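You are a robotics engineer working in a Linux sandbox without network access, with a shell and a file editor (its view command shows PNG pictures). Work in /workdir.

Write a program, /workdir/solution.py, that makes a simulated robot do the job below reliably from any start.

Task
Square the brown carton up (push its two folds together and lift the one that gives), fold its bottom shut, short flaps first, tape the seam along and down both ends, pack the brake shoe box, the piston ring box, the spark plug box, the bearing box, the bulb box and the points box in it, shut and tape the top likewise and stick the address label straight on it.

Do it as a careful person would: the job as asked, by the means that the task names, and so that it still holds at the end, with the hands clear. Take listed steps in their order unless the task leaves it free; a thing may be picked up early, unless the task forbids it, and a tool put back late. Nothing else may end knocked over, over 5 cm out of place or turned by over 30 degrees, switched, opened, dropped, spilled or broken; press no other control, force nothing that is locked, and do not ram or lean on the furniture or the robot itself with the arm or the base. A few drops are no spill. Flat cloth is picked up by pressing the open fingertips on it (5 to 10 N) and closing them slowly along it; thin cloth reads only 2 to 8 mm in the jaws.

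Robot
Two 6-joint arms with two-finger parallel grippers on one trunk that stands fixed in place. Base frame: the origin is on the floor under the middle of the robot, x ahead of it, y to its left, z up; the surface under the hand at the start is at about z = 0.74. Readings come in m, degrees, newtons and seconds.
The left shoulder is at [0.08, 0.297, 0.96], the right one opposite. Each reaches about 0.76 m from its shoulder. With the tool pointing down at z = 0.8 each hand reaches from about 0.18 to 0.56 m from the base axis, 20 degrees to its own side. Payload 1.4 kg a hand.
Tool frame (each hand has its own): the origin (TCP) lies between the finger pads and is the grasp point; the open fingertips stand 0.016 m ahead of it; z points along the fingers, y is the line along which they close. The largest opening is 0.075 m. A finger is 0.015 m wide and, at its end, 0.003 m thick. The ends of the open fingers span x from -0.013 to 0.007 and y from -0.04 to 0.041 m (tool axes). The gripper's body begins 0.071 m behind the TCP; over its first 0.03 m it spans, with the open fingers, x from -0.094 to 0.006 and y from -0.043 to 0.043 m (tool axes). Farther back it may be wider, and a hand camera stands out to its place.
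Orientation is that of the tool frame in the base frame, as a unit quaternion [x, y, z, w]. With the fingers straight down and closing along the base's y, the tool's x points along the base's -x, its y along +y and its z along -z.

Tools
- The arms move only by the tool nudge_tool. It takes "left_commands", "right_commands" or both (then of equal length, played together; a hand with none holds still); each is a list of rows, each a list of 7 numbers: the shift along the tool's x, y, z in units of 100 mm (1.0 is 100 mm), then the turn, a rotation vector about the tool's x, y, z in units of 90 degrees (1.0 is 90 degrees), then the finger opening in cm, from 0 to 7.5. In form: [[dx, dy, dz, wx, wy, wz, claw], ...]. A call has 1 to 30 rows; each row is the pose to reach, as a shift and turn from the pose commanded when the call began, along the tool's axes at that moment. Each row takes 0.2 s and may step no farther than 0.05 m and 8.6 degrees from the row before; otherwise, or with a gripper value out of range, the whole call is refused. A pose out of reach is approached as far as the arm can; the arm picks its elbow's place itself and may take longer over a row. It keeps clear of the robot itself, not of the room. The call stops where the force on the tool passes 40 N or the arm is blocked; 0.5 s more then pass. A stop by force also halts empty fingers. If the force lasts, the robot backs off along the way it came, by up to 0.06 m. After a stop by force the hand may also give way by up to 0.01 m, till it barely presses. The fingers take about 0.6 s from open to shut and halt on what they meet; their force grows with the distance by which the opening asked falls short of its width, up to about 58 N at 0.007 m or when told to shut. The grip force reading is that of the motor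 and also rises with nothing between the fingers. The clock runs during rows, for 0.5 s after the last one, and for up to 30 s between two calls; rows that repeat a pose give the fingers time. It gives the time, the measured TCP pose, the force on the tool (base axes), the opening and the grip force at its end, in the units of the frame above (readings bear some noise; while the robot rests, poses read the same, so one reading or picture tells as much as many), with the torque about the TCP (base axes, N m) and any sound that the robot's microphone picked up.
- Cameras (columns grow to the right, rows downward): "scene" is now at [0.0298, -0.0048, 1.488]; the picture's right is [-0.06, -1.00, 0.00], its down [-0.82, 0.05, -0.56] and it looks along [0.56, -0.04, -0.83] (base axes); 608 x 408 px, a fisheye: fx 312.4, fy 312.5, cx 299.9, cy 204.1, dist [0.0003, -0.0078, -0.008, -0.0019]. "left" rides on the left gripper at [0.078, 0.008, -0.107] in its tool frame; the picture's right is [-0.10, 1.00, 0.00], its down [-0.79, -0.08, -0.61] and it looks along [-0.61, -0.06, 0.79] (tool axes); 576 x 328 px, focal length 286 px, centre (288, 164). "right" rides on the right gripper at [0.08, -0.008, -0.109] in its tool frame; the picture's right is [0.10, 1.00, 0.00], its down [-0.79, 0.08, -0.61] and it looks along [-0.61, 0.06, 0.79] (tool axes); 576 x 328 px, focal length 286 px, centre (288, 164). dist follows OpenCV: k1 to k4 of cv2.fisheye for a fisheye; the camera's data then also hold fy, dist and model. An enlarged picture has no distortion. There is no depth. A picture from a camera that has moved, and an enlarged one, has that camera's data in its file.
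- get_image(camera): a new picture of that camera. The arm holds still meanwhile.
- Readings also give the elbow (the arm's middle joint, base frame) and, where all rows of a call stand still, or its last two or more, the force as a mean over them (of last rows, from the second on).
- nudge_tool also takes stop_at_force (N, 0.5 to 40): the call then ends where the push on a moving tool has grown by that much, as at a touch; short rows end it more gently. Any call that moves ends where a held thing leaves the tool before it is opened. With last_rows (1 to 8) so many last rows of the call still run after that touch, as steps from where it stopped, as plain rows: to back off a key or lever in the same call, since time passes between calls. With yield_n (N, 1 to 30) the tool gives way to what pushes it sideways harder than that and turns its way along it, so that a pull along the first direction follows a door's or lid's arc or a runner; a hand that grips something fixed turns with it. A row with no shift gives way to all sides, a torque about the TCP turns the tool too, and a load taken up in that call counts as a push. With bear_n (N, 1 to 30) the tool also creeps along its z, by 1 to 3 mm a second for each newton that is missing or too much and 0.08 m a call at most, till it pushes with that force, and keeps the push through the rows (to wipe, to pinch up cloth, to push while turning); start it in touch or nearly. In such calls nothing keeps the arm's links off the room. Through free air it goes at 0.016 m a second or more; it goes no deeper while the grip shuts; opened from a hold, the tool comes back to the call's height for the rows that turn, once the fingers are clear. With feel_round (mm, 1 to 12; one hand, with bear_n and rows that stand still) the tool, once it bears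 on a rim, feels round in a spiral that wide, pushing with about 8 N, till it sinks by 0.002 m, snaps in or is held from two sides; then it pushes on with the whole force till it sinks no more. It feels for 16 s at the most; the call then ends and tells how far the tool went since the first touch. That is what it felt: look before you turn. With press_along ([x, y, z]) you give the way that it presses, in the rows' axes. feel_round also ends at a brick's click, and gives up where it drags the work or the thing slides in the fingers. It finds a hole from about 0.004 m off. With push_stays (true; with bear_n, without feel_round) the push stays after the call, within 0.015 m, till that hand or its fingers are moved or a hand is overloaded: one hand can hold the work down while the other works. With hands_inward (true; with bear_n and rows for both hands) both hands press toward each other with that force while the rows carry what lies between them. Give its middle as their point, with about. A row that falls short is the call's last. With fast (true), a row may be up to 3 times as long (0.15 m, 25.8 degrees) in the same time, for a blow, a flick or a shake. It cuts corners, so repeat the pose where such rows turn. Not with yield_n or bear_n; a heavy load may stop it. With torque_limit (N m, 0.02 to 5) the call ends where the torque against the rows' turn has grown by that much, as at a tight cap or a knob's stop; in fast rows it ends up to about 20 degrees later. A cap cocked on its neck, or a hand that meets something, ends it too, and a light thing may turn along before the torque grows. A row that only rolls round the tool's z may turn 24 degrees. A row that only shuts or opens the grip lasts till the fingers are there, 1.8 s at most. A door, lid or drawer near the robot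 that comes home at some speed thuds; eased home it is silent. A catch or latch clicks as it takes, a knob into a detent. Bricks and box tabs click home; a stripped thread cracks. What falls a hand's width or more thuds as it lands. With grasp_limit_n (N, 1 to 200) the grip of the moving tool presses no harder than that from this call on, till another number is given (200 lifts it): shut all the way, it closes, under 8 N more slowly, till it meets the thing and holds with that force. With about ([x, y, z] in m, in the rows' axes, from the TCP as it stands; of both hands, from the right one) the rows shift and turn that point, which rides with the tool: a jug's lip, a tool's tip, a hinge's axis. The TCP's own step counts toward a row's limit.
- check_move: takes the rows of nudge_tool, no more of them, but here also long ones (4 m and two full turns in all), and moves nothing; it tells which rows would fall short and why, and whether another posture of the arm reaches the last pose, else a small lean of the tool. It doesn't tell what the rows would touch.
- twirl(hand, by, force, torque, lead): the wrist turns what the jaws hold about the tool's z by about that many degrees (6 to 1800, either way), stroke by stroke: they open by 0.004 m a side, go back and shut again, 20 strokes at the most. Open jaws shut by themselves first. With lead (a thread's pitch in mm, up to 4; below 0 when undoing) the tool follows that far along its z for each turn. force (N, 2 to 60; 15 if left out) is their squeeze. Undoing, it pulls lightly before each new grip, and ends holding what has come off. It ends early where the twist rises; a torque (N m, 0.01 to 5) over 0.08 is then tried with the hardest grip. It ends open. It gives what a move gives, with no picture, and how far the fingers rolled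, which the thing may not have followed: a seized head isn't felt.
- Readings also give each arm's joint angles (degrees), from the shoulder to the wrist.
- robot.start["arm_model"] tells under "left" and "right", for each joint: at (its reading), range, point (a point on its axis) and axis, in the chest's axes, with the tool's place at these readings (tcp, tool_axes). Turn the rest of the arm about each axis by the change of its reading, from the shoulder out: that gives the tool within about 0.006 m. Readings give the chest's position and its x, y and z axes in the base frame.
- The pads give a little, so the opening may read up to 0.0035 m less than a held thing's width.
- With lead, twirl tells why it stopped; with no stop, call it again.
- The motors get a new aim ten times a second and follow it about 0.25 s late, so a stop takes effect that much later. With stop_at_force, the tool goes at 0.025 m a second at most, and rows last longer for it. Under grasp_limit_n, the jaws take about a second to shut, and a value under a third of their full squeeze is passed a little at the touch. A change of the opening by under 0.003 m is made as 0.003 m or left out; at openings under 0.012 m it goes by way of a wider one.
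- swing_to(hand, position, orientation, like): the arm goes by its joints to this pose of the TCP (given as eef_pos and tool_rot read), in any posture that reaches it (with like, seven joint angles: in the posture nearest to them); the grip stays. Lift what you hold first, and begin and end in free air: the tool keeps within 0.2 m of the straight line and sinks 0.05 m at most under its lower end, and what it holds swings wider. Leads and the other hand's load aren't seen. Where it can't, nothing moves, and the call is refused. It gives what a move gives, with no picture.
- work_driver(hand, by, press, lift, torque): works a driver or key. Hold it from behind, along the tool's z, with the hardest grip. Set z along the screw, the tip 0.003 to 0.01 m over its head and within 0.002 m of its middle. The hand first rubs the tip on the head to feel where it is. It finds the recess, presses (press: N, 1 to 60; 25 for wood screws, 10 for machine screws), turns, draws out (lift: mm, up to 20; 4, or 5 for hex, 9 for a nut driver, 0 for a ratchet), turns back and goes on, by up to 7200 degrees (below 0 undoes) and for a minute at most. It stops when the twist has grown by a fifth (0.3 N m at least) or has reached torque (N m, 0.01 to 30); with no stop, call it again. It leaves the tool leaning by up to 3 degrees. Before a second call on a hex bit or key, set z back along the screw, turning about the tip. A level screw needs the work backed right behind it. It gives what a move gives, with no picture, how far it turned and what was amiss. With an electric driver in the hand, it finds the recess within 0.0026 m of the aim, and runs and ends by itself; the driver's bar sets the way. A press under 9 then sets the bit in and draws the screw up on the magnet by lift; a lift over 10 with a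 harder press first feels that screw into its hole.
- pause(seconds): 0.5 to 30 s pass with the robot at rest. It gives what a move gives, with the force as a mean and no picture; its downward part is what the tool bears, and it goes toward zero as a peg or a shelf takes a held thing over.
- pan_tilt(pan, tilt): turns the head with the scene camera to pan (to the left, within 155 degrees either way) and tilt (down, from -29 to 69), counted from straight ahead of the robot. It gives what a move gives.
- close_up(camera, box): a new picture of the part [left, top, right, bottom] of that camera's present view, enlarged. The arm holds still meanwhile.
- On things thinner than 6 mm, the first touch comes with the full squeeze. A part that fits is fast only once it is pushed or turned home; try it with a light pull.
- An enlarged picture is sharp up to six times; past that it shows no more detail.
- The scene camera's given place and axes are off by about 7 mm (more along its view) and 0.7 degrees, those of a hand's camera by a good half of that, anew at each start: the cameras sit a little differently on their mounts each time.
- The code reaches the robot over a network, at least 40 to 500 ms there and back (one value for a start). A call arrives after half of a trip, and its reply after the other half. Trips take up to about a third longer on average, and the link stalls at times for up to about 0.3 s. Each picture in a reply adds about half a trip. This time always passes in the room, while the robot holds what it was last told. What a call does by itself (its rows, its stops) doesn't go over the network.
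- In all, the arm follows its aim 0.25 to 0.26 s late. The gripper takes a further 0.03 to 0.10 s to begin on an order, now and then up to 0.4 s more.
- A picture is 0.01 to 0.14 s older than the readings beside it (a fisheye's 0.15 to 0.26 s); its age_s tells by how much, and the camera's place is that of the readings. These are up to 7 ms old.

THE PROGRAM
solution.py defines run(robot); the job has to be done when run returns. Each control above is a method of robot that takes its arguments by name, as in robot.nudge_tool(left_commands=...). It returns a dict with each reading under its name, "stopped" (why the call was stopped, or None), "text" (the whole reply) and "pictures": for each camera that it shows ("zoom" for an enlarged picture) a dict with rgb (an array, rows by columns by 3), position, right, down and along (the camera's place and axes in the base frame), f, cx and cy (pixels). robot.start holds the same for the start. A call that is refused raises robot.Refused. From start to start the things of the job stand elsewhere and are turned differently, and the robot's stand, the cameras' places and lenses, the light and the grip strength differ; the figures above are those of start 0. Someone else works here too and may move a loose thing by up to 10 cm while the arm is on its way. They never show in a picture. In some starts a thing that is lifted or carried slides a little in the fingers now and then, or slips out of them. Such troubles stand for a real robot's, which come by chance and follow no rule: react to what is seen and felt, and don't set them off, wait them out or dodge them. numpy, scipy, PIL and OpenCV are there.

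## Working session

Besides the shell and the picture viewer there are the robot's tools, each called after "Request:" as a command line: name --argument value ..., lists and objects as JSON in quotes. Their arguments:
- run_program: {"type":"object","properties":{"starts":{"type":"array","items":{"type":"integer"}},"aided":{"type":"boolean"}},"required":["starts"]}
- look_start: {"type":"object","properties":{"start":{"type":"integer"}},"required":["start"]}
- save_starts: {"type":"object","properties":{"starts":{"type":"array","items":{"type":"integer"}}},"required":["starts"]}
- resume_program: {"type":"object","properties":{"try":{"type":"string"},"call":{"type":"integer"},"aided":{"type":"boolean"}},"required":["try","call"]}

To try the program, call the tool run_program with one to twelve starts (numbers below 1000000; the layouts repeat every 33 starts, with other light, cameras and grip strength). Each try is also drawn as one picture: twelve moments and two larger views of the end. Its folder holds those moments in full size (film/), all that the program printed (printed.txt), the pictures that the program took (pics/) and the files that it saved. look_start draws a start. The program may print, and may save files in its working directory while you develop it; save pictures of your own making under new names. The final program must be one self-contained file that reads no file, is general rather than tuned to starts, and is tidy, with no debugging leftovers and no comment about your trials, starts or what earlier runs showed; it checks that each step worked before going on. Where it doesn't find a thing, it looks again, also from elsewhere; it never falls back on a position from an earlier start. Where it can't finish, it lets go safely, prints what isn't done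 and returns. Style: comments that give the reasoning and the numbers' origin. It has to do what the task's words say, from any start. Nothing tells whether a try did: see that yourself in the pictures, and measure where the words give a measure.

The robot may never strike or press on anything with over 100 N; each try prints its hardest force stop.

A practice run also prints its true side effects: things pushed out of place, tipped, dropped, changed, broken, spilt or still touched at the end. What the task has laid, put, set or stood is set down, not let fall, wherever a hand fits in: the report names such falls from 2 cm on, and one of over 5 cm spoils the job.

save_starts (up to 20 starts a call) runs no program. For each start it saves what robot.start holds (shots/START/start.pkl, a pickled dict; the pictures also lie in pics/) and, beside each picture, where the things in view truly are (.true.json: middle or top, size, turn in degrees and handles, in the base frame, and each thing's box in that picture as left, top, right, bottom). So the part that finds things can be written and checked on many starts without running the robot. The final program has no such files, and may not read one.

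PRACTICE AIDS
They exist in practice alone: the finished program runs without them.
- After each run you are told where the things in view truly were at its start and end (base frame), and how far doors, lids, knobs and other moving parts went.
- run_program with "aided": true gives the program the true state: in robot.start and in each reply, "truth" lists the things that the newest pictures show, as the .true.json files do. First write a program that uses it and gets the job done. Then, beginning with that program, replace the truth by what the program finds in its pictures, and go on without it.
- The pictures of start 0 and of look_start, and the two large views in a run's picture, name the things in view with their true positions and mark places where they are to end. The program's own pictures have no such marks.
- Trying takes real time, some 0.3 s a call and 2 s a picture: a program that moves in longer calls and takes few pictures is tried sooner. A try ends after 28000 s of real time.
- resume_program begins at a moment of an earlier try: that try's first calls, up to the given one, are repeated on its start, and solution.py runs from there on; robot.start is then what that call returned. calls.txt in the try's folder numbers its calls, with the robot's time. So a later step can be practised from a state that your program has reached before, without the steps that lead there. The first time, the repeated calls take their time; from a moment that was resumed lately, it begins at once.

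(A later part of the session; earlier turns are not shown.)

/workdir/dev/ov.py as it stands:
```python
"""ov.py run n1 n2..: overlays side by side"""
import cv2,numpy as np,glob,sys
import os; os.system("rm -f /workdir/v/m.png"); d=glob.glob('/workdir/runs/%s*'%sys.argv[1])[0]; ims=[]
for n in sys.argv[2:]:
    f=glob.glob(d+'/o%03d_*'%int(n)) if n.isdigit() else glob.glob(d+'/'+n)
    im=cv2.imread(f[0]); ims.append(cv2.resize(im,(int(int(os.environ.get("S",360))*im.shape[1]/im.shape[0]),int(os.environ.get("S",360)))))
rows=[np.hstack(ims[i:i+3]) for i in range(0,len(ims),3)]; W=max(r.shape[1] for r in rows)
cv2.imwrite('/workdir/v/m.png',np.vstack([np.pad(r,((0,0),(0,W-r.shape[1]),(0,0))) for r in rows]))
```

Request:
run_program --starts '[144,145,146,147,148,149,150,151,152,153,154,155]'

```text
start 144: the program ran to its end; ended at 1857 s after 1031 calls; force stops 0; side effects: none; picture: runs/140_start144/film.png
truly, at the start (base frame, m): brown carton middle [0.499, 0.086, 0.742], turned -110.0 degrees; brake shoe box middle [0.701, 0.342, 0.758], turned -92.0 degrees; brown carton inside top [0.457, 0.102, 0.818], turned -110.0 degrees; piston ring box middle [0.329, 0.297, 0.749], turned 8.0 degrees; spark plug box middle [0.437, 0.347, 0.753], turned -145.0 degrees; bearing box middle [0.548, 0.272, 0.751], turned -22.0 degrees; bulb box middle [0.441, 0.262, 0.759], turned -177.0 degrees; points box middle [0.664, 0.02, 0.752], turned -126.0 degrees; address label middle [0.586, -0.444, 0.815], turned -97.0 degrees; brown carton back bottom flap middle [0.365, -0.024, 0.751], turned to 0.0 degrees (shut 90.0, open 0.0); brown carton back wall middle [0.448, -0.055, 0.751], turned to 178.0 degrees (shut 90.0, open 0.0); brown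 carton left bottom flap middle [0.432, 0.148, 0.748], turned to 0.0 degrees (shut 90.0, open 0.0); brown carton front bottom flap middle [0.416, 0.117, 0.742], turned to 0.0 degrees (shut 90.0, open 0.0); brown carton left wall middle [0.511, 0.119, 0.748], turned to 2.0 degrees (shut 90.0, open 0.0); brown carton back top flap middle [0.532, -0.085, 0.751], turned to 0.0 degrees (shut 90.0, open 0.0); red tape gun middle [0.499, -0.273, 0.769], turned 6.0 degrees
truly, at the end (base frame, m): brown carton middle [0.381, 0.087, 0.792], turned 37.0 degrees; piston ring box middle [0.443, 0.004, 0.814], turned 126.0 degrees; address label middle [0.436, 0.006, 0.845], turned -53.0 degrees; red tape gun middle [0.498, -0.272, 0.769], turned 6.0 degrees; label feeder middle [0.612, -0.448, 0.777], turned -97.0 degrees; brown carton back top flap middle [0.45, -0.006, 0.843], turned to 90.2 degrees (shut 90.0, open 0.0); brown carton left top flap middle [0.368, -0.019, 0.839], turned to 90.6 degrees (shut 90.0, open 0.0); brown carton back wall middle [0.473, -0.036, 0.792], turned to 89.8 degrees (shut 90.0, open 0.0)
truly, parts that move: brown carton back bottom flap turns from 90 (shut) to 0 (open) degrees: 0 at the start, -1.7 to 90.4 on the way, 90 at the end; brown carton back wall turns from 90 (shut) to 0 (open) degrees: 178 at the start, 45 to 178 on the way, 89.8 at the end; brown carton left bottom flap turns from 90 (shut) to 0 (open) degrees: 0 at the start, 0 to 156 on the way, 89.7 at the end; brown carton front bottom flap turns from 90 (shut) to 0 (open) degrees: 0 at the start, -1.6 to 90.4 on the way, 90 at the end; brown carton left wall turns from 90 (shut) to 0 (open) degrees: 2 at the start, 2 to 135 on the way, 90.2 at the end; brown carton back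 top flap turns from 90 (shut) to 0 (open) degrees: 0 at the start, 0 to 90.4 on the way, 90.2 at the end; brown carton left top flap turns from 90 (shut) to 0 (open) degrees: 0 at the start, 0 to 152.4 on the way, 90.6 at the end; brown carton front top flap turns from 90 (shut) to 0 (open) degrees: 0 at the start, 0 to 90.3 on the way, 90.2 at the end
stopped in row 7 (left hand): the held thing left the tool; the commanded pose is now the measured one; trying again
a long flap has not given way; trying again
Done.
calls 1031 t 1856.1 real 1744

start 145: the program ran to its end; ended at 1717 s after 964 calls; force stops 0; side effects: none; picture: runs/140_start145/film.png
truly, at the start (base frame, m): brown carton middle [0.376, -0.017, 0.742], turned -75.0 degrees; brake shoe box middle [0.443, 0.394, 0.758], turned -107.0 degrees; brown carton inside top [0.333, -0.029, 0.818], turned -75.0 degrees; piston ring box middle [0.562, 0.238, 0.749], turned -1.0 degrees; spark plug box middle [0.692, 0.299, 0.753], turned 95.0 degrees; bearing box middle [0.317, 0.161, 0.751], turned 114.0 degrees; bulb box middle [0.452, 0.258, 0.759], turned 130.0 degrees; points box middle [0.543, 0.126, 0.752], turned 26.0 degrees; brown carton left bottom flap middle [0.285, -0.005, 0.748], turned to 0.0 degrees (shut 90.0, open 0.0); brown carton front bottom flap middle [0.29, -0.04, 0.742], turned to 0.0 degrees (shut 90.0, open 0.0); brown carton left wall middle [0.367, 0.017, 0.748], turned to 2.0 degrees (shut 90.0, open 0.0); brown carton back bottom flap middle [0.33, -0.185, 0.751], turned to 0.0 degrees (shut 90.0, open 0.0); brown carton back wall middle [0.415, -0.162, 0.751], turned to 178.0 degrees (shut 90.0, open 0.0); brown carton left top flap middle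 [0.449, 0.039, 0.748], turned to 0.0 degrees (shut 90.0, open 0.0); brown carton front top flap middle [0.462, 0.006, 0.742], turned to 0.0 degrees (shut 90.0, open 0.0); brown carton back top flap middle [0.501, -0.138, 0.751], turned to 0.0 degrees (shut 90.0, open 0.0)
truly, at the end (base frame, m): brown carton middle [0.508, 0.021, 0.792], turned -99.0 degrees; piston ring box middle [0.401, 0.033, 0.814], turned -97.0 degrees; address label middle [0.449, 0.029, 0.845], turned -2.0 degrees; red tape gun middle [0.455, -0.352, 0.769], turned 5.0 degrees; brown carton right top flap middle [0.419, -0.042, 0.839], turned to 90.0 degrees (shut 90.0, open 0.0); label feeder middle [0.551, -0.492, 0.777], turned -74.0 degrees; brown carton right wall middle [0.414, -0.08, 0.792], turned to 87.4 degrees (shut 90.0, open 0.0); brown carton left top flap middle [0.445, 0.103, 0.839], turned to 90.4 degrees (shut 90.0, open 0.0); steel plate middle [0.543, 0.59, 0.753], turned -60.0 degrees; plate rest middle [0.468, 0.59, 0.746], turned -90.0 degrees; steel plate middle [0.393, 0.59, 0.753], turned -80.0 degrees; brown carton front top flap middle [0.471, 0.027, 0.843], turned to 90.3 degrees (shut 90.0, open 0.0)
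truly, parts that move: brown carton left bottom flap turns from 90 (shut) to 0 (open) degrees: 0 at the start, 0 to 154.3 on the way, 89.7 at the end; brown carton front bottom flap turns from 90 (shut) to 0 (open) degrees: 0 at the start, -1.4 to 90.4 on the way, 90 at the end; brown carton left wall turns from 90 (shut) to 0 (open) degrees: 2 at the start, 2 to 135 on the way, 87.4 at the end; brown carton back bottom flap turns from 90 (shut) to 0 (open) degrees: 0 at the start, -2.9 to 90.3 on the way, 90 at the end; brown carton back wall turns from 90 (shut) to 0 (open) degrees: 178 at the start, 45 to 178 on the way, 92.6 at the end; brown carton left top flap turns from 90 (shut) to 0 (open) degrees: 0 at the start, 0 to 152.4 on the way, 90.4 at the end; brown carton front top flap turns from 90 (shut) to 0 (open) degrees: 0 at the start, 0 to 90.3 on the way, 90.3 at the end; brown carton back top flap turns from 90 (shut) to 0 (open) degrees: 0 at the start, 0 to 90.3 on the way, 90.2 at the end
stopped in row 8 (right hand): the held thing left the tool; the commanded pose is now the measured one; trying again
stopped in row 4 (left hand): the held thing left the tool; the commanded pose is now the measured one; trying again
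Done.
calls 964 t 1716.7 real 1622

start 146: the program ran to its end; ended at 1771 s after 1028 calls; force stops 0; side effects: none; picture: runs/140_start146/film.png
truly, at the start (base frame, m): brown carton middle [0.383, 0.077, 0.742], turned -77.0 degrees; brake shoe box middle [0.527, 0.4, 0.758], turned 1.0 degrees; brown carton inside top [0.339, 0.067, 0.818], turned -77.0 degrees; piston ring box middle [0.52, 0.306, 0.749], turned 87.0 degrees; spark plug box middle [0.401, 0.445, 0.753], turned -42.0 degrees; bearing box middle [0.609, 0.11, 0.751], turned 81.0 degrees; bulb box middle [0.339, 0.272, 0.759], turned 37.0 degrees; points box middle [0.701, 0.329, 0.752], turned -59.0 degrees; address label middle [0.456, -0.399, 0.815], turned -85.0 degrees; brown carton back bottom flap middle [0.33, -0.089, 0.751], turned to 0.0 degrees (shut 90.0, open 0.0); brown carton left bottom flap middle [0.292, 0.092, 0.748], turned to 0.0 degrees (shut 90.0, open 0.0); brown carton left wall middle [0.375, 0.111, 0.748], turned to 2.0 degrees (shut 90.0, open 0.0); brown carton front bottom flap middle [0.296, 0.057, 0.742], turned to 0.0 degrees (shut 90.0, open 0.0); brown carton back wall middle [0.416, -0.069, 0.751], turned to 178.0 degrees (shut 90.0, open 0.0); brown carton left top flap middle [0.458, 0.13, 0.748], turned to 0.0 degrees (shut 90.0, open 0.0); brown carton front top flap middle [0.47, 0.097, 0.742], turned to 0.0 degrees (shut 90.0, open 0.0)
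truly, at the end (base frame, m): brown carton middle [0.362, 0.066, 0.792], turned 56.0 degrees; piston ring box middle [0.45, 0.01, 0.814], turned 148.0 degrees; address label middle [0.444, 0.006, 0.845], turned -35.0 degrees; label feeder middle [0.482, -0.397, 0.777], turned -85.0 degrees; red tape gun middle [0.489, -0.221, 0.769], turned 6.0 degrees; brown carton left top flap middle [0.384, -0.034, 0.839], turned to 90.4 degrees (shut 90.0, open 0.0); brown carton back top flap middle [0.461, 0.007, 0.843], turned to 90.2 degrees (shut 90.0, open 0.0); brown carton left wall middle [0.364, -0.067, 0.792], turned to 87.4 degrees (shut 90.0, open 0.0); brown carton back wall middle [0.492, -0.015, 0.792], turned to 92.6 degrees (shut 90.0, open 0.0)
truly, parts that move: brown carton back bottom flap turns from 90 (shut) to 0 (open) degrees: 0 at the start, -3.3 to 90.4 on the way, 90 at the end; brown carton left bottom flap turns from 90 (shut) to 0 (open) degrees: 0 at the start, 0 to 154.6 on the way, 89.7 at the end; brown carton left wall turns from 90 (shut) to 0 (open) degrees: 2 at the start, 2 to 135 on the way, 87.4 at the end; brown carton front bottom flap turns from 90 (shut) to 0 (open) degrees: 0 at the start, -2.4 to 90.4 on the way, 90 at the end; brown carton back wall turns from 90 (shut) to 0 (open) degrees: 178 at the start, 45 to 178 on the way, 92.6 at the end; brown carton left top flap turns from 90 (shut) to 0 (open) degrees: 0 at the start, 0 to 152.4 on the way, 90.4 at the end; brown carton front top flap turns from 90 (shut) to 0 (open) degrees: 0 at the start, -0.6 to 90.3 on the way, 90.2 at the end; brown carton back top flap turns from 90 (shut) to 0 (open) degrees: 0 at the start, 0 to 90.4 on the way, 90.2 at the end
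stopped in row 7 (left hand): the held thing left the tool; the commanded pose is now the measured one; trying again
stopped in row 7 (left hand): the held thing left the tool; the commanded pose is now the measured one; trying again
stopped in row 11 (left hand): the held thing left the tool; the commanded pose is now the measured one; trying again
a pose was out of reach; trying again
Done.
calls 1028 t 1770.7 real 1688

start 147: the program ran to its end; ended at 1924 s after 1067 calls; force stops 5, the hardest at 40 N; side effects: none; picture: runs/140_start147/film.png
truly, at the start (base frame, m): brown carton middle [0.426, 0.153, 0.742], turned -75.0 degrees; brake shoe box middle [0.557, 0.459, 0.758], turned 180.0 degrees; brown carton inside top [0.383, 0.142, 0.818], turned -75.0 degrees; piston ring box middle [0.523, 0.353, 0.749], turned 65.0 degrees; spark plug box middle [0.441, 0.538, 0.753], turned 25.0 degrees; bearing box middle [0.311, 0.493, 0.751], turned 51.0 degrees; bulb box middle [0.247, 0.301, 0.759], turned -62.0 degrees; points box middle [0.427, 0.383, 0.752], turned -93.0 degrees; address label middle [0.563, -0.333, 0.815], turned -107.0 degrees; brown carton back bottom flap middle [0.38, -0.015, 0.751], turned to 0.0 degrees (shut 90.0, open 0.0); brown carton front bottom flap middle [0.34, 0.13, 0.742], turned to 0.0 degrees (shut 90.0, open 0.0); brown carton left bottom flap middle [0.335, 0.165, 0.748], turned to 0.0 degrees (shut 90.0, open 0.0); brown carton back wall middle [0.465, 0.009, 0.751], turned to 178.0 degrees (shut 90.0, open 0.0); brown carton left wall middle [0.417, 0.187, 0.748], turned to 2.0 degrees (shut 90.0, open 0.0); red tape gun middle [0.438, -0.179, 0.769], turned 0.0 degrees; brown carton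 back top flap middle [0.551, 0.032, 0.751], turned to 0.0 degrees (shut 90.0, open 0.0)
truly, at the end (base frame, m): brown carton middle [0.508, 0.11, 0.792], turned -41.0 degrees; brake shoe box middle [0.461, 0.022, 0.792], turned -135.0 degrees; brown carton inside top [0.458, 0.052, 0.748], turned -41.0 degrees; piston ring box middle [0.499, 0.075, 0.774], turned -42.0 degrees; spark plug box middle [0.514, -0.015, 0.76], turned 41.0 degrees; bearing box middle [0.507, 0.094, 0.772], turned -42.0 degrees; address label middle [0.563, -0.333, 0.815], turned -107.0 degrees; label feeder middle [0.588, -0.34, 0.777], turned -107.0 degrees; brown carton back top flap middle [0.411, -0.008, 0.881], turned to 1.4 degrees (shut 90.0, open 0.0); brown carton front top flap middle [0.507, 0.109, 0.881], turned to 1.3 degrees (shut 90.0, open 0.0); brown carton right top flap middle [0.521, -0.004, 0.864], turned to 49.9 degrees (shut 90.0, open 0.0); red tape gun middle [0.279, -0.223, 0.769], turned -54.0 degrees
truly, parts that move: brown carton back bottom flap turns from 90 (shut) to 0 (open) degrees: 0 at the start, -4.2 to 90.4 on the way, 90 at the end; brown carton front bottom flap turns from 90 (shut) to 0 (open) degrees: 0 at the start, -3.3 to 90.3 on the way, 90 at the end; brown carton left bottom flap turns from 90 (shut) to 0 (open) degrees: 0 at the start, 0 to 150.2 on the way, 89.7 at the end; brown carton back wall turns from 90 (shut) to 0 (open) degrees: 178 at the start, 45 to 178 on the way, 91.6 at the end; brown carton left wall turns from 90 (shut) to 0 (open) degrees: 2 at the start, 2 to 135 on the way, 88.4 at the end; brown carton back top flap turns from 90 (shut) to 0 (open) degrees: 0 at the start, -0.9 to 2.3 on the way, 1.4 at the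 end; brown carton right bottom flap turns from 90 (shut) to 0 (open) degrees: -0 at the start, -0 to 155.3 on the way, 89.7 at the end; brown carton left top flap turns from 90 (shut) to 0 (open) degrees: 0 at the start, 0 to 146.3 on the way, 81 at the end
the carton has moved; trying again
the carton has moved; trying again
the carton has moved; trying again
stopped in row 2 (right hand): the force on the tool passed its limit at 40 N (the readings are from after the stop); the commanded pose is now the measured one; trying again
stopped in row 2 (right hand): the force on the tool passed its limit at 40 N (the readings are from after the stop); the commanded pose is now the measured one; trying again
stopped in row 2 (right hand): the force on the tool passed its limit at 40 N (the readings are from after the stop); the commanded pose is now the measured one; trying again
stopped in row 5 (right hand): the force on the tool passed its limit at 40 N (the readings are from after the stop); the commanded pose is now the measured one; trying again
Stopped: stopped in row 5 (right hand): the force on the tool passed its limit at 40 N (the readings are from after the stop); the commanded pose is now the measured one. Not done: folding the long top flaps, taping the top, sticking on the label, putting the tape gun back
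calls 1067 t 1924.0 real 1736

start 148: the program ran to its end; ended at 1630 s after 956 calls; force stops 0; side effects: none; picture: runs/140_start148/film.png
truly, at the start (base frame, m): brown carton middle [0.478, 0.055, 0.742], turned -90.0 degrees; brake shoe box middle [0.702, 0.267, 0.758], turned -40.0 degrees; brown carton inside top [0.433, 0.055, 0.818], turned -90.0 degrees; piston ring box middle [0.66, 0.136, 0.749], turned -119.0 degrees; spark plug box middle [0.548, 0.355, 0.753], turned -97.0 degrees; bearing box middle [0.644, 0.369, 0.751], turned 108.0 degrees; bulb box middle [0.497, 0.206, 0.759], turned -33.0 degrees; points box middle [0.497, 0.454, 0.752], turned -10.0 degrees; address label middle [0.593, -0.425, 0.815], turned -90.0 degrees; brown carton back bottom flap middle [0.389, -0.095, 0.751], turned to 0.0 degrees (shut 90.0, open 0.0); brown carton front bottom flap middle [0.389, 0.055, 0.742], turned to 0.0 degrees (shut 90.0, open 0.0); brown carton left bottom flap middle [0.393, 0.09, 0.748], turned to 0.0 degrees (shut 90.0, open 0.0); brown carton back wall middle [0.478, -0.095, 0.751], turned to 178.0 degrees (shut 90.0, open 0.0); brown carton left wall middle [0.478, 0.09, 0.748], turned to 2.0 degrees (shut 90.0, open 0.0); steel plate middle [0.443, 0.64, 0.753], turned -80.0 degrees; brown carton back top flap middle [0.567, -0.095, 0.751], turned to 0.0 degrees (shut 90.0, open 0.0)
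truly, at the end (base frame, m): brown carton middle [0.388, 0.091, 0.792], turned 33.0 degrees; piston ring box middle [0.45, 0.006, 0.814], turned 34.0 degrees; address label middle [0.442, 0.01, 0.845], turned -55.0 degrees; red tape gun middle [0.515, -0.292, 0.769], turned 12.0 degrees; label feeder middle [0.619, -0.425, 0.777], turned -90.0 degrees; brown carton back top flap middle [0.457, -0.002, 0.843], turned to 90.2 degrees (shut 90.0, open 0.0); brown carton left top flap middle [0.371, -0.01, 0.839], turned to 90.2 degrees (shut 90.0, open 0.0); brown carton back wall middle [0.478, -0.034, 0.792], turned to 92.6 degrees (shut 90.0, open 0.0)
truly, parts that move: brown carton back bottom flap turns from 90 (shut) to 0 (open) degrees: 0 at the start, -1.5 to 90.3 on the way, 90 at the end; brown carton front bottom flap turns from 90 (shut) to 0 (open) degrees: 0 at the start, -1.1 to 90.3 on the way, 90 at the end; brown carton left bottom flap turns from 90 (shut) to 0 (open) degrees: 0 at the start, 0 to 153.3 on the way, 89.7 at the end; brown carton back wall turns from 90 (shut) to 0 (open) degrees: 178 at the start, 45 to 178 on the way, 92.6 at the end; brown carton left wall turns from 90 (shut) to 0 (open) degrees: 2 at the start, 2 to 135 on the way, 87.4 at the end; brown carton back top flap turns from 90 (shut) to 0 (open) degrees: 0 at the start, -0.5 to 90.3 on the way, 90.2 at the end; brown carton left top flap turns from 90 (shut) to 0 (open) degrees: 0 at the start, 0 to 152.3 on the way, 90.2 at the end; brown carton front top flap turns from 90 (shut) to 0 (open) degrees: 0 at the start, -0.2 to 90.3 on the way, 90.2 at the end
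Done.
calls 956 t 1629.3 real 1541

start 149: the program ran to its end; ended at 1680 s after 952 calls; force stops 0; side effects: none; picture: runs/140_start149/film.png
truly, at the start (base frame, m): brown carton middle [0.528, 0.105, 0.742], turned -90.0 degrees; brake shoe box middle [0.647, 0.413, 0.758], turned 80.0 degrees; brown carton inside top [0.483, 0.105, 0.818], turned -90.0 degrees; piston ring box middle [0.58, 0.277, 0.749], turned -112.0 degrees; spark plug box middle [0.748, 0.395, 0.753], turned 109.0 degrees; bearing box middle [0.477, 0.321, 0.751], turned 9.0 degrees; bulb box middle [0.397, 0.301, 0.759], turned -64.0 degrees; points box middle [0.398, 0.459, 0.752], turned -26.0 degrees; address label middle [0.643, -0.375, 0.815], turned -90.0 degrees; brown carton back bottom flap middle [0.439, -0.045, 0.751], turned to 0.0 degrees (shut 90.0, open 0.0); brown carton right bottom flap middle [0.443, -0.08, 0.744], turned to -0.0 degrees (shut 90.0, open 0.0); brown carton front bottom flap middle [0.439, 0.105, 0.742], turned to 0.0 degrees (shut 90.0, open 0.0); brown carton left bottom flap middle [0.443, 0.14, 0.748], turned to 0.0 degrees (shut 90.0, open 0.0); brown carton back wall middle [0.528, -0.045, 0.751], turned to 178.0 degrees (shut 90.0, open 0.0); brown carton left wall middle [0.528, 0.14, 0.748], turned to 2.0 degrees (shut 90.0, open 0.0); brown carton back top flap middle [0.617, -0.045, 0.751], turned to 0.0 degrees (shut 90.0, open 0.0)
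truly, at the end (base frame, m): brown carton middle [0.411, 0.094, 0.792], turned 33.0 degrees; piston ring box middle [0.471, 0.011, 0.814], turned 126.0 degrees; address label middle [0.461, 0.006, 0.846], turned -59.0 degrees; red tape gun middle [0.562, -0.249, 0.769], turned 2.0 degrees; label feeder middle [0.669, -0.375, 0.777], turned -90.0 degrees; brown carton back top flap middle [0.479, 0.001, 0.843], turned to 90.2 degrees (shut 90.0, open 0.0); brown carton left top flap middle [0.393, -0.007, 0.839], turned to 90.4 degrees (shut 90.0, open 0.0); brown carton back wall middle [0.5, -0.031, 0.792], turned to 92.5 degrees (shut 90.0, open 0.0)
truly, parts that move: brown carton back bottom flap turns from 90 (shut) to 0 (open) degrees: 0 at the start, -1.8 to 90.3 on the way, 90 at the end; brown carton right bottom flap turns from 90 (shut) to 0 (open) degrees: -0 at the start, -0 to 150.2 on the way, 89.7 at the end; brown carton front bottom flap turns from 90 (shut) to 0 (open) degrees: 0 at the start, -0.4 to 90.4 on the way, 90 at the end; brown carton left bottom flap turns from 90 (shut) to 0 (open) degrees: 0 at the start, 0 to 155.2 on the way, 89.7 at the end; brown carton back wall turns from 90 (shut) to 0 (open) degrees: 178 at the start, 45 to 178 on the way, 92.5 at the end; brown carton left wall turns from 90 (shut) to 0 (open) degrees: 2 at the start, 2 to 135 on the way, 87.5 at the end; brown carton back top flap turns from 90 (shut) to 0 (open) degrees: 0 at the start, 0 to 90.4 on the way, 90.2 at the end; brown carton left top flap turns from 90 (shut) to 0 (open) degrees: 0 at the start, 0 to 152.3 on the way, 90.4 at the end
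stopped in row 7 (left hand): the held thing left the tool; the commanded pose is now the measured one; trying again
Done.
calls 952 t 1680.0 real 1572

start 150: the program ran to its end; ended at 1642 s after 921 calls; force stops 0; side effects: none; picture: runs/140_start150/film.png
truly, at the start (base frame, m): brown carton middle [0.378, 0.005, 0.742], turned -90.0 degrees; brake shoe box middle [0.608, 0.226, 0.758], turned 41.0 degrees; brown carton inside top [0.333, 0.005, 0.818], turned -90.0 degrees; piston ring box middle [0.499, 0.166, 0.749], turned -126.0 degrees; spark plug box middle [0.327, 0.182, 0.753], turned -88.0 degrees; bearing box middle [0.391, 0.372, 0.751], turned 23.0 degrees; bulb box middle [0.38, 0.288, 0.759], turned 16.0 degrees; points box middle [0.259, 0.257, 0.752], turned -100.0 degrees; address label middle [0.493, -0.475, 0.815], turned -90.0 degrees; brown carton back bottom flap middle [0.289, -0.145, 0.751], turned to 0.0 degrees (shut 90.0, open 0.0); brown carton back wall middle [0.378, -0.145, 0.751], turned to 178.0 degrees (shut 90.0, open 0.0); brown carton front bottom flap middle [0.289, 0.005, 0.742], turned to 0.0 degrees (shut 90.0, open 0.0); brown carton back top flap middle [0.467, -0.145, 0.751], turned to 0.0 degrees (shut 90.0, open 0.0); brown carton left bottom flap middle [0.293, 0.04, 0.748], turned to 0.0 degrees (shut 90.0, open 0.0); brown carton left wall middle [0.378, 0.04, 0.748], turned to 2.0 degrees (shut 90.0, open 0.0); brown carton front top flap middle [0.467, 0.005, 0.742], turned to 0.0 degrees (shut 90.0, open 0.0)
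truly, at the end (base frame, m): brown carton middle [0.378, 0.082, 0.792], turned 46.0 degrees; piston ring box middle [0.452, 0.014, 0.814], turned -45.0 degrees; address label middle [0.446, 0.006, 0.845], turned -45.0 degrees; red tape gun middle [0.41, -0.347, 0.769], turned 5.0 degrees; label feeder middle [0.519, -0.475, 0.777], turned -90.0 degrees; brown carton left top flap middle [0.382, -0.024, 0.839], turned to 90.5 degrees (shut 90.0, open 0.0); brown carton back top flap middle [0.462, 0.003, 0.843], turned to 90.2 degrees (shut 90.0, open 0.0); steel plate middle [0.493, 0.59, 0.753], turned -60.0 degrees; brown carton back wall middle [0.489, -0.024, 0.792], turned to 90.4 degrees (shut 90.0, open 0.0); brown carton left wall middle [0.356, -0.051, 0.792], turned to 89.6 degrees (shut 90.0, open 0.0); plate rest middle [0.418, 0.59, 0.746], turned -90.0 degrees; carton leaflet middle [0.717, -0.07, 0.873], turned -90.0 degrees
truly, parts that move: brown carton back bottom flap turns from 90 (shut) to 0 (open) degrees: 0 at the start, -1.1 to 90.4 on the way, 90 at the end; brown carton back wall turns from 90 (shut) to 0 (open) degrees: 178 at the start, 45 to 178 on the way, 90.4 at the end; brown carton front bottom flap turns from 90 (shut) to 0 (open) degrees: 0 at the start, -1.6 to 90.5 on the way, 90 at the end; brown carton back top flap turns from 90 (shut) to 0 (open) degrees: 0 at the start, 0 to 90.4 on the way, 90.2 at the end; brown carton left bottom flap turns from 90 (shut) to 0 (open) degrees: 0 at the start, 0 to 158.2 on the way, 89.7 at the end; brown carton left wall turns from 90 (shut) to 0 (open) degrees: 2 at the start, 2 to 135 on the way, 89.6 at the end; brown carton front top flap turns from 90 (shut) to 0 (open) degrees: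 0 at the start, -0.8 to 90.3 on the way, 90.2 at the end; brown carton left top flap turns from 90 (shut) to 0 (open) degrees: 0 at the start, 0 to 152.4 on the way, 90.5 at the end
Done.
calls 921 t 1641.7 real 1594

start 151: the program ran to its end; ended at 1612 s after 902 calls; force stops 0; side effects: none; picture: runs/140_start151/film.png
truly, at the start (base frame, m): brown carton middle [0.399, 0.054, 0.742], turned -75.0 degrees; brake shoe box middle [0.324, 0.484, 0.758], turned -91.0 degrees; brown carton inside top [0.356, 0.042, 0.818], turned -75.0 degrees; piston ring box middle [0.346, 0.249, 0.749], turned -127.0 degrees; spark plug box middle [0.462, 0.333, 0.753], turned -139.0 degrees; bearing box middle [0.646, 0.318, 0.751], turned 66.0 degrees; bulb box middle [0.256, 0.397, 0.759], turned 94.0 degrees; points box middle [0.563, 0.23, 0.752], turned 142.0 degrees; brown carton front bottom flap middle [0.313, 0.03, 0.742], turned to 0.0 degrees (shut 90.0, open 0.0); brown carton left bottom flap middle [0.308, 0.065, 0.748], turned to 0.0 degrees (shut 90.0, open 0.0); brown carton back bottom flap middle [0.353, -0.114, 0.751], turned to 0.0 degrees (shut 90.0, open 0.0); brown carton left wall middle [0.389, 0.088, 0.748], turned to 2.0 degrees (shut 90.0, open 0.0); brown carton back wall middle [0.439, -0.091, 0.751], turned to 178.0 degrees (shut 90.0, open 0.0); brown carton left top flap middle [0.471, 0.11, 0.748], turned to 0.0 degrees (shut 90.0, open 0.0); brown carton front top flap middle [0.484, 0.077, 0.742], turned to 0.0 degrees (shut 90.0, open 0.0); brown carton back top flap middle [0.524, -0.067, 0.751], turned to 0.0 degrees (shut 90.0, open 0.0)
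truly, at the end (base frame, m): brown carton middle [0.382, 0.083, 0.792], turned 43.0 degrees; piston ring box middle [0.454, 0.01, 0.814], turned -47.0 degrees; address label middle [0.449, 0.01, 0.845], turned -46.0 degrees; red tape gun middle [0.406, -0.303, 0.769], turned 2.0 degrees; label feeder middle [0.538, -0.451, 0.777], turned -94.0 degrees; brown carton left top flap middle [0.381, -0.02, 0.839], turned to 90.7 degrees (shut 90.0, open 0.0); brown carton back top flap middle [0.464, 0.002, 0.843], turned to 90.2 degrees (shut 90.0, open 0.0); brown carton back wall middle [0.49, -0.026, 0.792], turned to 92.6 degrees (shut 90.0, open 0.0); steel plate middle [0.493, 0.64, 0.753], turned -60.0 degrees
truly, parts that move: brown carton front bottom flap turns from 90 (shut) to 0 (open) degrees: 0 at the start, -1.4 to 90.4 on the way, 90 at the end; brown carton left bottom flap turns from 90 (shut) to 0 (open) degrees: 0 at the start, 0 to 155.1 on the way, 89.7 at the end; brown carton back bottom flap turns from 90 (shut) to 0 (open) degrees: 0 at the start, -2.9 to 90.4 on the way, 90 at the end; brown carton left wall turns from 90 (shut) to 0 (open) degrees: 2 at the start, 2 to 135 on the way, 87.4 at the end; brown carton back wall turns from 90 (shut) to 0 (open) degrees: 178 at the start, 45 to 178 on the way, 92.6 at the end; brown carton left top flap turns from 90 (shut) to 0 (open) degrees: 0 at the start, 0 to 152.5 on the way, 90.7 at the end; brown carton front top flap turns from 90 (shut) to 0 (open) degrees: 0 at the start, -0.7 to 90.3 on the way, 90.2 at the end; brown carton back top flap turns from 90 (shut) to 0 (open) degrees: 0 at the start, 0 to 90.3 on the way, 90.2 at the end
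the tape gun has moved; trying again
Done.
calls 902 t 1611.6 real 1541

start 152: the program ran to its end; ended at 1668 s after 965 calls; force stops 0; side effects: points box was let fall 2 cm into its place; picture: runs/140_start152/film.png
truly, at the start (base frame, m): brown carton middle [0.332, -0.004, 0.742], turned -88.0 degrees; brake shoe box middle [0.543, 0.345, 0.758], turned -36.0 degrees; brown carton inside top [0.288, -0.005, 0.818], turned -88.0 degrees; piston ring box middle [0.503, 0.223, 0.749], turned -134.0 degrees; spark plug box middle [0.398, 0.263, 0.753], turned -32.0 degrees; bearing box middle [0.554, 0.105, 0.751], turned 5.0 degrees; bulb box middle [0.371, 0.378, 0.759], turned 149.0 degrees; points box middle [0.252, 0.191, 0.752], turned 12.0 degrees; address label middle [0.625, -0.453, 0.815], turned -52.0 degrees; brown carton front bottom flap middle [0.243, -0.007, 0.742], turned to 0.0 degrees (shut 90.0, open 0.0); brown carton left bottom flap middle [0.246, 0.028, 0.748], turned to 0.0 degrees (shut 90.0, open 0.0); brown carton left wall middle [0.331, 0.031, 0.748], turned to 2.0 degrees (shut 90.0, open 0.0); brown carton back bottom flap middle [0.248, -0.157, 0.751], turned to 0.0 degrees (shut 90.0, open 0.0); brown carton back wall middle [0.337, -0.154, 0.751], turned to 178.0 degrees (shut 90.0, open 0.0); brown carton left top flap middle [0.416, 0.034, 0.748], turned to 0.0 degrees (shut 90.0, open 0.0); brown carton front top flap middle [0.421, -0.001, 0.742], turned to 0.0 degrees (shut 90.0, open 0.0)
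truly, at the end (base frame, m): piston ring box middle [0.403, 0.03, 0.814], turned 177.0 degrees; address label middle [0.46, 0.025, 0.845], turned -2.0 degrees; red tape gun middle [0.389, -0.389, 0.769], turned -3.0 degrees; brown carton right top flap middle [0.424, -0.044, 0.839], turned to 90.0 degrees (shut 90.0, open 0.0); brown carton left top flap middle [0.439, 0.103, 0.839], turned to 90.3 degrees (shut 90.0, open 0.0); steel plate middle [0.493, 0.59, 0.753], turned -60.0 degrees; label feeder middle [0.646, -0.437, 0.777], turned -52.0 degrees; brown carton left wall middle [0.44, 0.141, 0.792], turned to 87.4 degrees (shut 90.0, open 0.0); plate rest middle [0.418, 0.59, 0.746], turned -90.0 degrees; steel plate middle [0.343, 0.59, 0.753], turned -80.0 degrees
truly, parts that move: brown carton front bottom flap turns from 90 (shut) to 0 (open) degrees: 0 at the start, -1 to 90.3 on the way, 90 at the end; brown carton left bottom flap turns from 90 (shut) to 0 (open) degrees: 0 at the start, 0 to 151.6 on the way, 89.7 at the end; brown carton left wall turns from 90 (shut) to 0 (open) degrees: 2 at the start, 2 to 135 on the way, 87.4 at the end; brown carton back bottom flap turns from 90 (shut) to 0 (open) degrees: 0 at the start, -4 to 90.3 on the way, 90 at the end; brown carton back wall turns from 90 (shut) to 0 (open) degrees: 178 at the start, 45 to 178 on the way, 92.6 at the end; brown carton left top flap turns from 90 (shut) to 0 (open) degrees: 0 at the start, 0 to 152.4 on the way, 90.3 at the end; brown carton front top flap turns from 90 (shut) to 0 (open) degrees: 0 at the start, -0.4 to 90.3 on the way, 90.3 at the end; brown carton back top flap turns from 90 (shut) to 0 (open) degrees: 0 at the start, -0.3 to 90.3 on the way, 90.2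 at the end
stopped in row 11 (right hand): the held thing left the tool; the commanded pose is now the measured one; trying again
Done.
calls 965 t 1667.5 real 1628

start 153: the program ran to its end; ended at 1840 s after 1000 calls; force stops 0; side effects: none; picture: runs/140_start153/film.png
truly, at the start (base frame, m): brake shoe box middle [0.607, 0.514, 0.758], turned 86.0 degrees; brown carton inside top [0.433, 0.155, 0.818], turned -90.0 degrees; piston ring box middle [0.657, 0.238, 0.749], turned 84.0 degrees; spark plug box middle [0.489, 0.457, 0.753], turned -58.0 degrees; bearing box middle [0.698, 0.428, 0.751], turned 22.0 degrees; bulb box middle [0.361, 0.434, 0.759], turned -78.0 degrees; points box middle [0.658, 0.156, 0.752], turned 68.0 degrees; address label middle [0.593, -0.325, 0.815], turned -90.0 degrees; brown carton back bottom flap middle [0.389, 0.005, 0.751], turned to 0.0 degrees (shut 90.0, open 0.0); brown carton left bottom flap middle [0.393, 0.19, 0.748], turned to 0.0 degrees (shut 90.0, open 0.0); brown carton front bottom flap middle [0.389, 0.155, 0.742], turned to 0.0 degrees (shut 90.0, open 0.0); brown carton back wall middle [0.478, 0.005, 0.751], turned to 178.0 degrees (shut 90.0, open 0.0); brown carton left wall middle [0.478, 0.19, 0.748], turned to 2.0 degrees (shut 90.0, open 0.0); brown carton back top flap middle [0.567, 0.005, 0.751], turned to 0.0 degrees (shut 90.0, open 0.0); red tape gun middle [0.512, -0.198, 0.769], turned 5.0 degrees; brown carton left top flap middle [0.563, 0.19, 0.748], turned to 0.0 degrees (shut 90.0, open 0.0)
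truly, at the end (base frame, m): brown carton middle [0.389, 0.093, 0.792], turned 32.0 degrees; piston ring box middle [0.443, 0.006, 0.814], turned -147.0 degrees; address label middle [0.444, -0.001, 0.845], turned -60.0 degrees; label feeder middle [0.619, -0.325, 0.777], turned -90.0 degrees; red tape gun middle [0.514, -0.198, 0.769], turned 4.0 degrees; brown carton back top flap middle [0.455, -0.002, 0.843], turned to 90.2 degrees (shut 90.0, open 0.0); brown carton left top flap middle [0.368, -0.008, 0.838], turned to 91.0 degrees (shut 90.0, open 0.0); brown carton back wall middle [0.475, -0.035, 0.792], turned to 92.6 degrees (shut 90.0, open 0.0); brown carton right top flap middle [0.495, 0.066, 0.839], turned to 89.9 degrees (shut 90.0, open 0.0); brown carton front top flap middle [0.409, 0.06, 0.843], turned to 90.2 degrees (shut 90.0, open 0.0)
truly, parts that move: brown carton back bottom flap turns from 90 (shut) to 0 (open) degrees: 0 at the start, -5.8 to 90.4 on the way, 90 at the end; brown carton left bottom flap turns from 90 (shut) to 0 (open) degrees: 0 at the start, 0 to 157.8 on the way, 89.7 at the end; brown carton front bottom flap turns from 90 (shut) to 0 (open) degrees: 0 at the start, -0.5 to 90.5 on the way, 90 at the end; brown carton back wall turns from 90 (shut) to 0 (open) degrees: 178 at the start, 45 to 178 on the way, 92.6 at the end; brown carton left wall turns from 90 (shut) to 0 (open) degrees: 2 at the start, 2 to 135 on the way, 87.4 at the end; brown carton back top flap turns from 90 (shut) to 0 (open) degrees: 0 at the start, 0 to 90.3 on the way, 90.2 at the end; brown carton left top flap turns from 90 (shut) to 0 (open) degrees: 0 at the start, 0 to 152.4 on the way, 91 at the end; brown carton front top flap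 turns from 90 (shut) to 0 (open) degrees: 0 at the start, -1 to 90.4 on the way, 90.2 at the end
the piston ring box is not in the hand; trying again
Done.
calls 1000 t 1839.2 real 1755

start 154: the program ran to its end; ended at 1815 s after 877 calls; force stops 0; side effects: none; picture: runs/140_start154/film.png
truly, at the start (base frame, m): brown carton middle [0.319, 0.085, 0.742], turned -75.0 degrees; brake shoe box middle [0.649, 0.408, 0.758], turned 173.0 degrees; brown carton inside top [0.276, 0.074, 0.818], turned -75.0 degrees; piston ring box middle [0.537, 0.207, 0.749], turned 67.0 degrees; spark plug box middle [0.365, 0.541, 0.753], turned -7.0 degrees; bearing box middle [0.284, 0.26, 0.751], turned -162.0 degrees; bulb box middle [0.415, 0.354, 0.759], turned 10.0 degrees; points box middle [0.269, 0.44, 0.752], turned 112.0 degrees; address label middle [0.621, -0.344, 0.815], turned -73.0 degrees; brown carton back bottom flap middle [0.274, -0.083, 0.751], turned to 0.0 degrees (shut 90.0, open 0.0); brown carton front bottom flap middle [0.234, 0.062, 0.742], turned to 0.0 degrees (shut 90.0, open 0.0); brown carton back wall middle [0.359, -0.059, 0.751], turned to 178.0 degrees (shut 90.0, open 0.0); brown carton left bottom flap middle [0.228, 0.097, 0.748], turned to 0.0 degrees (shut 90.0, open 0.0); brown carton left wall middle [0.31, 0.119, 0.748], turned to 2.0 degrees (shut 90.0, open 0.0); brown carton back top flap middle [0.445, -0.036, 0.751], turned to 0.0 degrees (shut 90.0, open 0.0); brown carton front top flap middle [0.405, 0.109, 0.742], turned to 0.0 degrees (shut 90.0, open 0.0)
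truly, at the end (base frame, m): brown carton middle [0.366, 0.071, 0.792], turned 55.0 degrees; piston ring box middle [0.452, 0.014, 0.814], turned -33.0 degrees; address label middle [0.452, 0.011, 0.845], turned -37.0 degrees; red tape gun middle [0.397, -0.272, 0.769], turned 9.0 degrees; label feeder middle [0.646, -0.337, 0.777], turned -73.0 degrees; brown carton left top flap middle [0.387, -0.03, 0.838], turned to 91.0 degrees (shut 90.0, open 0.0); brown carton back top flap middle [0.464, 0.009, 0.843], turned to 90.2 degrees (shut 90.0, open 0.0); brown carton left wall middle [0.366, -0.062, 0.792], turned to 87.5 degrees (shut 90.0, open 0.0); brown carton back wall middle [0.495, -0.013, 0.792], turned to 92.5 degrees (shut 90.0, open 0.0)
truly, parts that move: brown carton back bottom flap turns from 90 (shut) to 0 (open) degrees: 0 at the start, -2.2 to 90.4 on the way, 90 at the end; brown carton front bottom flap turns from 90 (shut) to 0 (open) degrees: 0 at the start, -2.4 to 90.4 on the way, 90 at the end; brown carton back wall turns from 90 (shut) to 0 (open) degrees: 178 at the start, 45 to 178 on the way, 92.5 at the end; brown carton left bottom flap turns from 90 (shut) to 0 (open) degrees: 0 at the start, 0 to 155.4 on the way, 89.7 at the end; brown carton left wall turns from 90 (shut) to 0 (open) degrees: 2 at the start, 2 to 135 on the way, 87.5 at the end; brown carton back top flap turns from 90 (shut) to 0 (open) degrees: 0 at the start, -0.2 to 90.4 on the way, 90.2 at the end; brown carton front top flap turns from 90 (shut) to 0 (open) degrees: 0 at the start, -0.7 to 90.3 on the way, 90.2 at the end; brown carton left top flap turns from 90 (shut) to 0 (open) degrees: 0 at the start, 0 to 152.4 on the way, 91 at the end
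Done.
calls 877 t 1814.4 real 1675

start 155: the program ran to its end; ended at 1678 s after 964 calls; force stops 0; side effects: none; picture: runs/140_start155/film.png
truly, at the start (base frame, m): brown carton middle [0.364, -0.021, 0.742], turned -66.0 degrees; brake shoe box middle [0.528, 0.284, 0.758], turned -68.0 degrees; brown carton inside top [0.323, -0.04, 0.818], turned -66.0 degrees; piston ring box middle [0.589, 0.019, 0.749], turned 91.0 degrees; spark plug box middle [0.338, 0.355, 0.753], turned 114.0 degrees; bearing box middle [0.624, -0.1, 0.751], turned 37.0 degrees; bulb box middle [0.646, 0.292, 0.759], turned -71.0 degrees; points box middle [0.591, 0.106, 0.752], turned -120.0 degrees; address label middle [0.53, -0.531, 0.815], turned -88.0 degrees; brown carton back bottom flap middle [0.345, -0.194, 0.751], turned to 0.0 degrees (shut 90.0, open 0.0); brown carton back wall middle [0.426, -0.158, 0.751], turned to 178.0 degrees (shut 90.0, open 0.0); brown carton left wall middle [0.349, 0.011, 0.748], turned to 2.0 degrees (shut 90.0, open 0.0); brown carton left top flap middle [0.426, 0.046, 0.748], turned to 0.0 degrees (shut 90.0, open 0.0); brown carton front bottom flap middle [0.283, -0.058, 0.742], turned to 0.0 degrees (shut 90.0, open 0.0); brown carton left bottom flap middle [0.272, -0.024, 0.748], turned to 0.0 degrees (shut 90.0, open 0.0); brown carton back top flap middle [0.507, -0.121, 0.751], turned to 0.0 degrees (shut 90.0, open 0.0)
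truly, at the end (base frame, m): brown carton middle [0.374, 0.08, 0.792], turned 48.0 degrees; piston ring box middle [0.454, 0.011, 0.814], turned 138.0 degrees; address label middle [0.45, 0.01, 0.845], turned -44.0 degrees; red tape gun middle [0.435, -0.38, 0.769], turned 9.0 degrees; brown carton left top flap middle [0.382, -0.023, 0.839], turned to 90.7 degrees (shut 90.0, open 0.0); steel plate middle [0.543, 0.54, 0.753], turned -60.0 degrees; plate rest middle [0.468, 0.54, 0.746], turned -90.0 degrees; steel plate middle [0.393, 0.54, 0.753], turned -80.0 degrees; brown carton back top flap middle [0.463, 0.007, 0.843], turned to 90.2 degrees (shut 90.0, open 0.0); label feeder middle [0.556, -0.53, 0.777], turned -88.0 degrees; brown carton left wall middle [0.358, -0.052, 0.792], turned to 87.5 degrees (shut 90.0, open 0.0); brown carton back wall middle [0.492, -0.019, 0.792], turned to 92.5 degrees (shut 90.0, open 0.0)
truly, parts that move: brown carton back bottom flap turns from 90 (shut) to 0 (open) degrees: 0 at the start, -4.3 to 90.3 on the way, 90 at the end; brown carton back wall turns from 90 (shut) to 0 (open) degrees: 178 at the start, 45 to 178 on the way, 92.5 at the end; brown carton left wall turns from 90 (shut) to 0 (open) degrees: 2 at the start, 2 to 135 on the way, 87.5 at the end; brown carton left top flap turns from 90 (shut) to 0 (open) degrees: 0 at the start, 0 to 152.4 on the way, 90.7 at the end; brown carton front bottom flap turns from 90 (shut) to 0 (open) degrees: 0 at the start, -1.8 to 90.3 on the way, 90 at the end; brown carton left bottom flap turns from 90 (shut) to 0 (open) degrees: 0 at the start, 0 to 150.8 on the way, 89.7 at the end; brown carton back top flap turns from 90 (shut) to 0 (open) degrees: 0 at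 the start, -0.6 to 90.3 on the way, 90.2 at the end; brown carton front top flap turns from 90 (shut) to 0 (open) degrees: 0 at the start, -0.5 to 90.4 on the way, 90.2 at the end
the piston ring box is not in the hand; trying again
the tape gun is not where it was put; trying again
the tape gun has moved; trying again
Done.
calls 964 t 1677.5 real 1600
```

```bash
cd /workdir; grep -a "===== \(9\|1\)\|PRINT\|> pack_box" runs/140_start147/log.txt | cut -c1-80; n=$(grep -a "> pack_box brake" runs/140_start147/log.txt | tail -1 | awk '{print $1}'); dev/m 140_start147 $((n)) $((n+26)) | cut -c1-110
```

```text
 85  118.3 ===== 1 making room real 119
552  973.9 ===== 9 packing the boxes real 886
560  973.9 > pack_box bulb box
590 1024.9 > pack_box points box
613 1063.7 > pack_box spark plug box
638 1106.1 > pack_box brake shoe box
656 1138.5 PRINT the carton has moved; trying again
680 1177.4 > pack_box brake shoe box
702 1214.9 PRINT the carton has moved; trying again
731 1261.3 > pack_box brake shoe box
758 1303.5 PRINT the carton has moved; trying again
770 1324.1 ===== 9 packing the boxes real 1186
785 1346.1 > pack_box brake shoe box
821 1403.1 > pack_box bearing box
844 1445.1 > pack_box piston ring box
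864 1485.8 ===== 10 folding the short top flaps real 1325
893 1535.6 ===== 11 folding the long top flaps real 1375
919 1595.5 PRINT stopped in row 2 (right hand): the force on the tool passed its
925 1608.4 ===== 11 folding the long top flaps real 1444
953 1669.0 PRINT stopped in row 2 (right hand): the force on the tool passed its
959 1681.6 ===== 11 folding the long top flaps real 1509
988 1744.7 PRINT stopped in row 2 (right hand): the force on the tool passed its
994 1757.2 ===== 11 folding the long top flaps real 1578
1019 1815.9 PRINT stopped in row 5 (right hand): the force on the tool passed it
1025 1828.7 ===== 11 folding the long top flaps real 1646
1061 1911.5 PRINT Stopped: stopped in row 5 (right hand): the force on the tool 
785 brake shoe box (array([.643, .469, .758]), 29)
785 > pack_box brake shoe box
785 > take_box brake shoe box
787 brake shoe box (array([.643, .468, .758]), 29)
788 l [.619 .456 .815] e[1 1 11] 
789 OFFSET l bra [-12. 1.] y-4 q.98 [-13. 62. 49. 43. 99. 13.]
790 l [.603 .454 .785] e[-5 -4 -14] 
791 l [.609 .457 .796] e[1 -1 -3] 
792 l [.609 .457 .796] e[0 -1 -3] 
793 l [.61 .457 .799] e[1 0 0] 
794 l [.616 .459 .783] e[7 1 24] 
795 l [.607 .457 .767] e[-1 -1 8] 
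796 l [.609 .458 .766] e[0 1 7] 
797 l [.605 .456 .785] e[-4 -2 -14] 
798 l [.606 .46 .79] e[0 -4 -9] 
799 l [.604 .464 .795] e[-1 0 -4] 
800 l [.603 .464 .796] e[-2 0 -3] 
801 l [.605 .464 .802] e[0 1 3] 
802 l [.605 .464 .802] e[0 0 3] 
803 l [.61 .465 .778] e[5 1 19] 
804 l [.605 .463 .766] e[0 0 7] 
805 l [.607 .464 .764] e[2 0 5] 
806 l [.607 .463 .762] e[2 0 3] o53.1 
807 l [.592 .46 .808] e[-13 -4 -26] r3 o51.1 
810 carton Carton [.383 .079 -3.25 4.312 5. 2.5 1.25 17.5] 
811 l [.35 .048 .938] e[1 1 2] o51.1 
```

```bash
cd /workdir; dev/m 140_start147 630 785 | grep -a "carton Carton\|carton None\|slide\|PRINT\|brake shoe box (" | uniq -f1 | cut -c1-80 | awk 'NR<=34' ; dev/m 140_start147 811 820 | cut -c1-80; dev/m 140_start147 916 920 | cut -c1-150; S=330 python dev/ov.py 140_start147 $(ls runs/140_start147/o*carton.jpg | sed 's/.*\/o0*\([0-9]*\)_.*/\1/' | awk '($1>=650&&$1<=656)||($1>=815&&$1<=822)||($1>=862&&$1<=867)||($1>=891&&$1<=893)' | head -6)
```

```text
634 carton Carton [.384 .079 -0.5 3.188 1.25 0. 1.25 15.] 
635 brake shoe box (array([.626, .453, .758]), 18)
640 brake shoe box (array([.625, .453, .758]), 18)
654 carton Carton [.34 .057 -4.25 2.812 5. 1.25 1.25 15.] 
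656 carton Carton [.341 .06 -4.25 3.75 3.75 2.5 2.5 15.] 
656 PRINT the carton has moved; trying again
659 carton Carton [.341 .059 -4.5 3.938 3.75 2.5 1.25 15.] 
669 carton Carton [.341 .06 -4.5 3.938 3.75 2.5 1.25 15.] 
669 > slide_stroke
672 carton Carton [.342 .06 -4.5 3.75 3.75 2.5 2.5 15.] 
676 carton Carton [.391 .078 0. 3.75 2.5 1.25 -1.25 15.] 
677 brake shoe box (array([.631, .458, .758]), 21)
700 carton Carton [.367 .065 -7.25 3.75 3.75 2.5 1.25 15.] 
702 carton Carton [.367 .065 -7.5 3.938 3.75 1.25 2.5 15.] 
702 PRINT the carton has moved; trying again
705 carton Carton [.368 .065 -7.5 3.938 3.75 2.5 1.25 15.] 
717 carton Carton [.368 .066 -7.5 4.125 3.75 2.5 11.25 12.5] 
717 > slide_stroke
723 carton Carton [.367 .066 -7.75 4.125 2.5 2.5 12.5 3.75] 
727 carton Carton [.397 .082 -3. 4.125 3.75 2.5 8.75 12.5] 
728 brake shoe box (array([.639, .464, .758]), 25)
733 brake shoe box (array([.639, .463, .758]), 25)
756 carton Carton [.335 .044 -4. 4.125 3.75 2.5 0. 12.5] 
758 carton Carton [.334 .045 -4. 3.938 3.75 2.5 0. 15.] 
758 PRINT the carton has moved; trying again
761 carton Carton [.335 .044 -4. 4.125 3.75 2.5 0. 15.] 
771 carton Carton [.334 .044 -4. 4.125 3.75 2.5 0. 15.] 
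771 > slide_stroke
777 carton Carton [.335 .045 -4. 3.938 3.75 2.5 0. 15.] 
781 carton Carton [.382 .077 -2.75 3.75 2.5 1.25 -1.25 17.5] 
782 brake shoe box (array([.644, .469, .758]), 29)
785 brake shoe box (array([.643, .469, .758]), 29)
811 l [.35 .048 .938] e[1 1 2] o51.1 
812 l [.347 .046 .876] e[1 -1 1] o51.1 
813 l [.339 .048 .835] e[-4 1 22] o51.1 
814 l [.34 .049 .835] e[1 1 1] o51.1 
815 l [.34 .049 .835] e[0 1 1] o59.1 
816 l [.353 .045 .991] e[0 -2 -7] r10 o59.1 
818 carton Carton [.382 .078 -3. 3.938 2.5 1.25 1.25 17.5] 
819 bearing box (array([.314, .495, .751]), 50)
820 piston ring box (array([.373, .572, .749]), -44)
916 l [.474 .129 .865] e[32 24 9] r7 F7 r [.373 -.041 .867] e[-14 -6 11] r4 F7 
917 l [.491 .129 .866] e[55 43 7] r13 F10 o73.8 r [.377 -.028 .867] e[-17 -11 8] r5 F10 
918 l [.51 .137 .87] e[77 58 28] r18 F7 o73.4 r [.389 -.031 .872] e[-8 -20 30] r8 F7 o73.8 
919 ! stopped in row 2 (right hand): the force on the tool passed its limit at 40 N 
919 l [.52 .142 .872] e[0 0 0] r [.388 -.035 .874] e[0 0 0] 
919 PRINT stopped in row 2 (right hand): the force on the tool passed its limit at 40 N 
920 l [.52 .144 .873] e[0 1 1] r [.389 -.035 .873] e[1 0 -1] 
```

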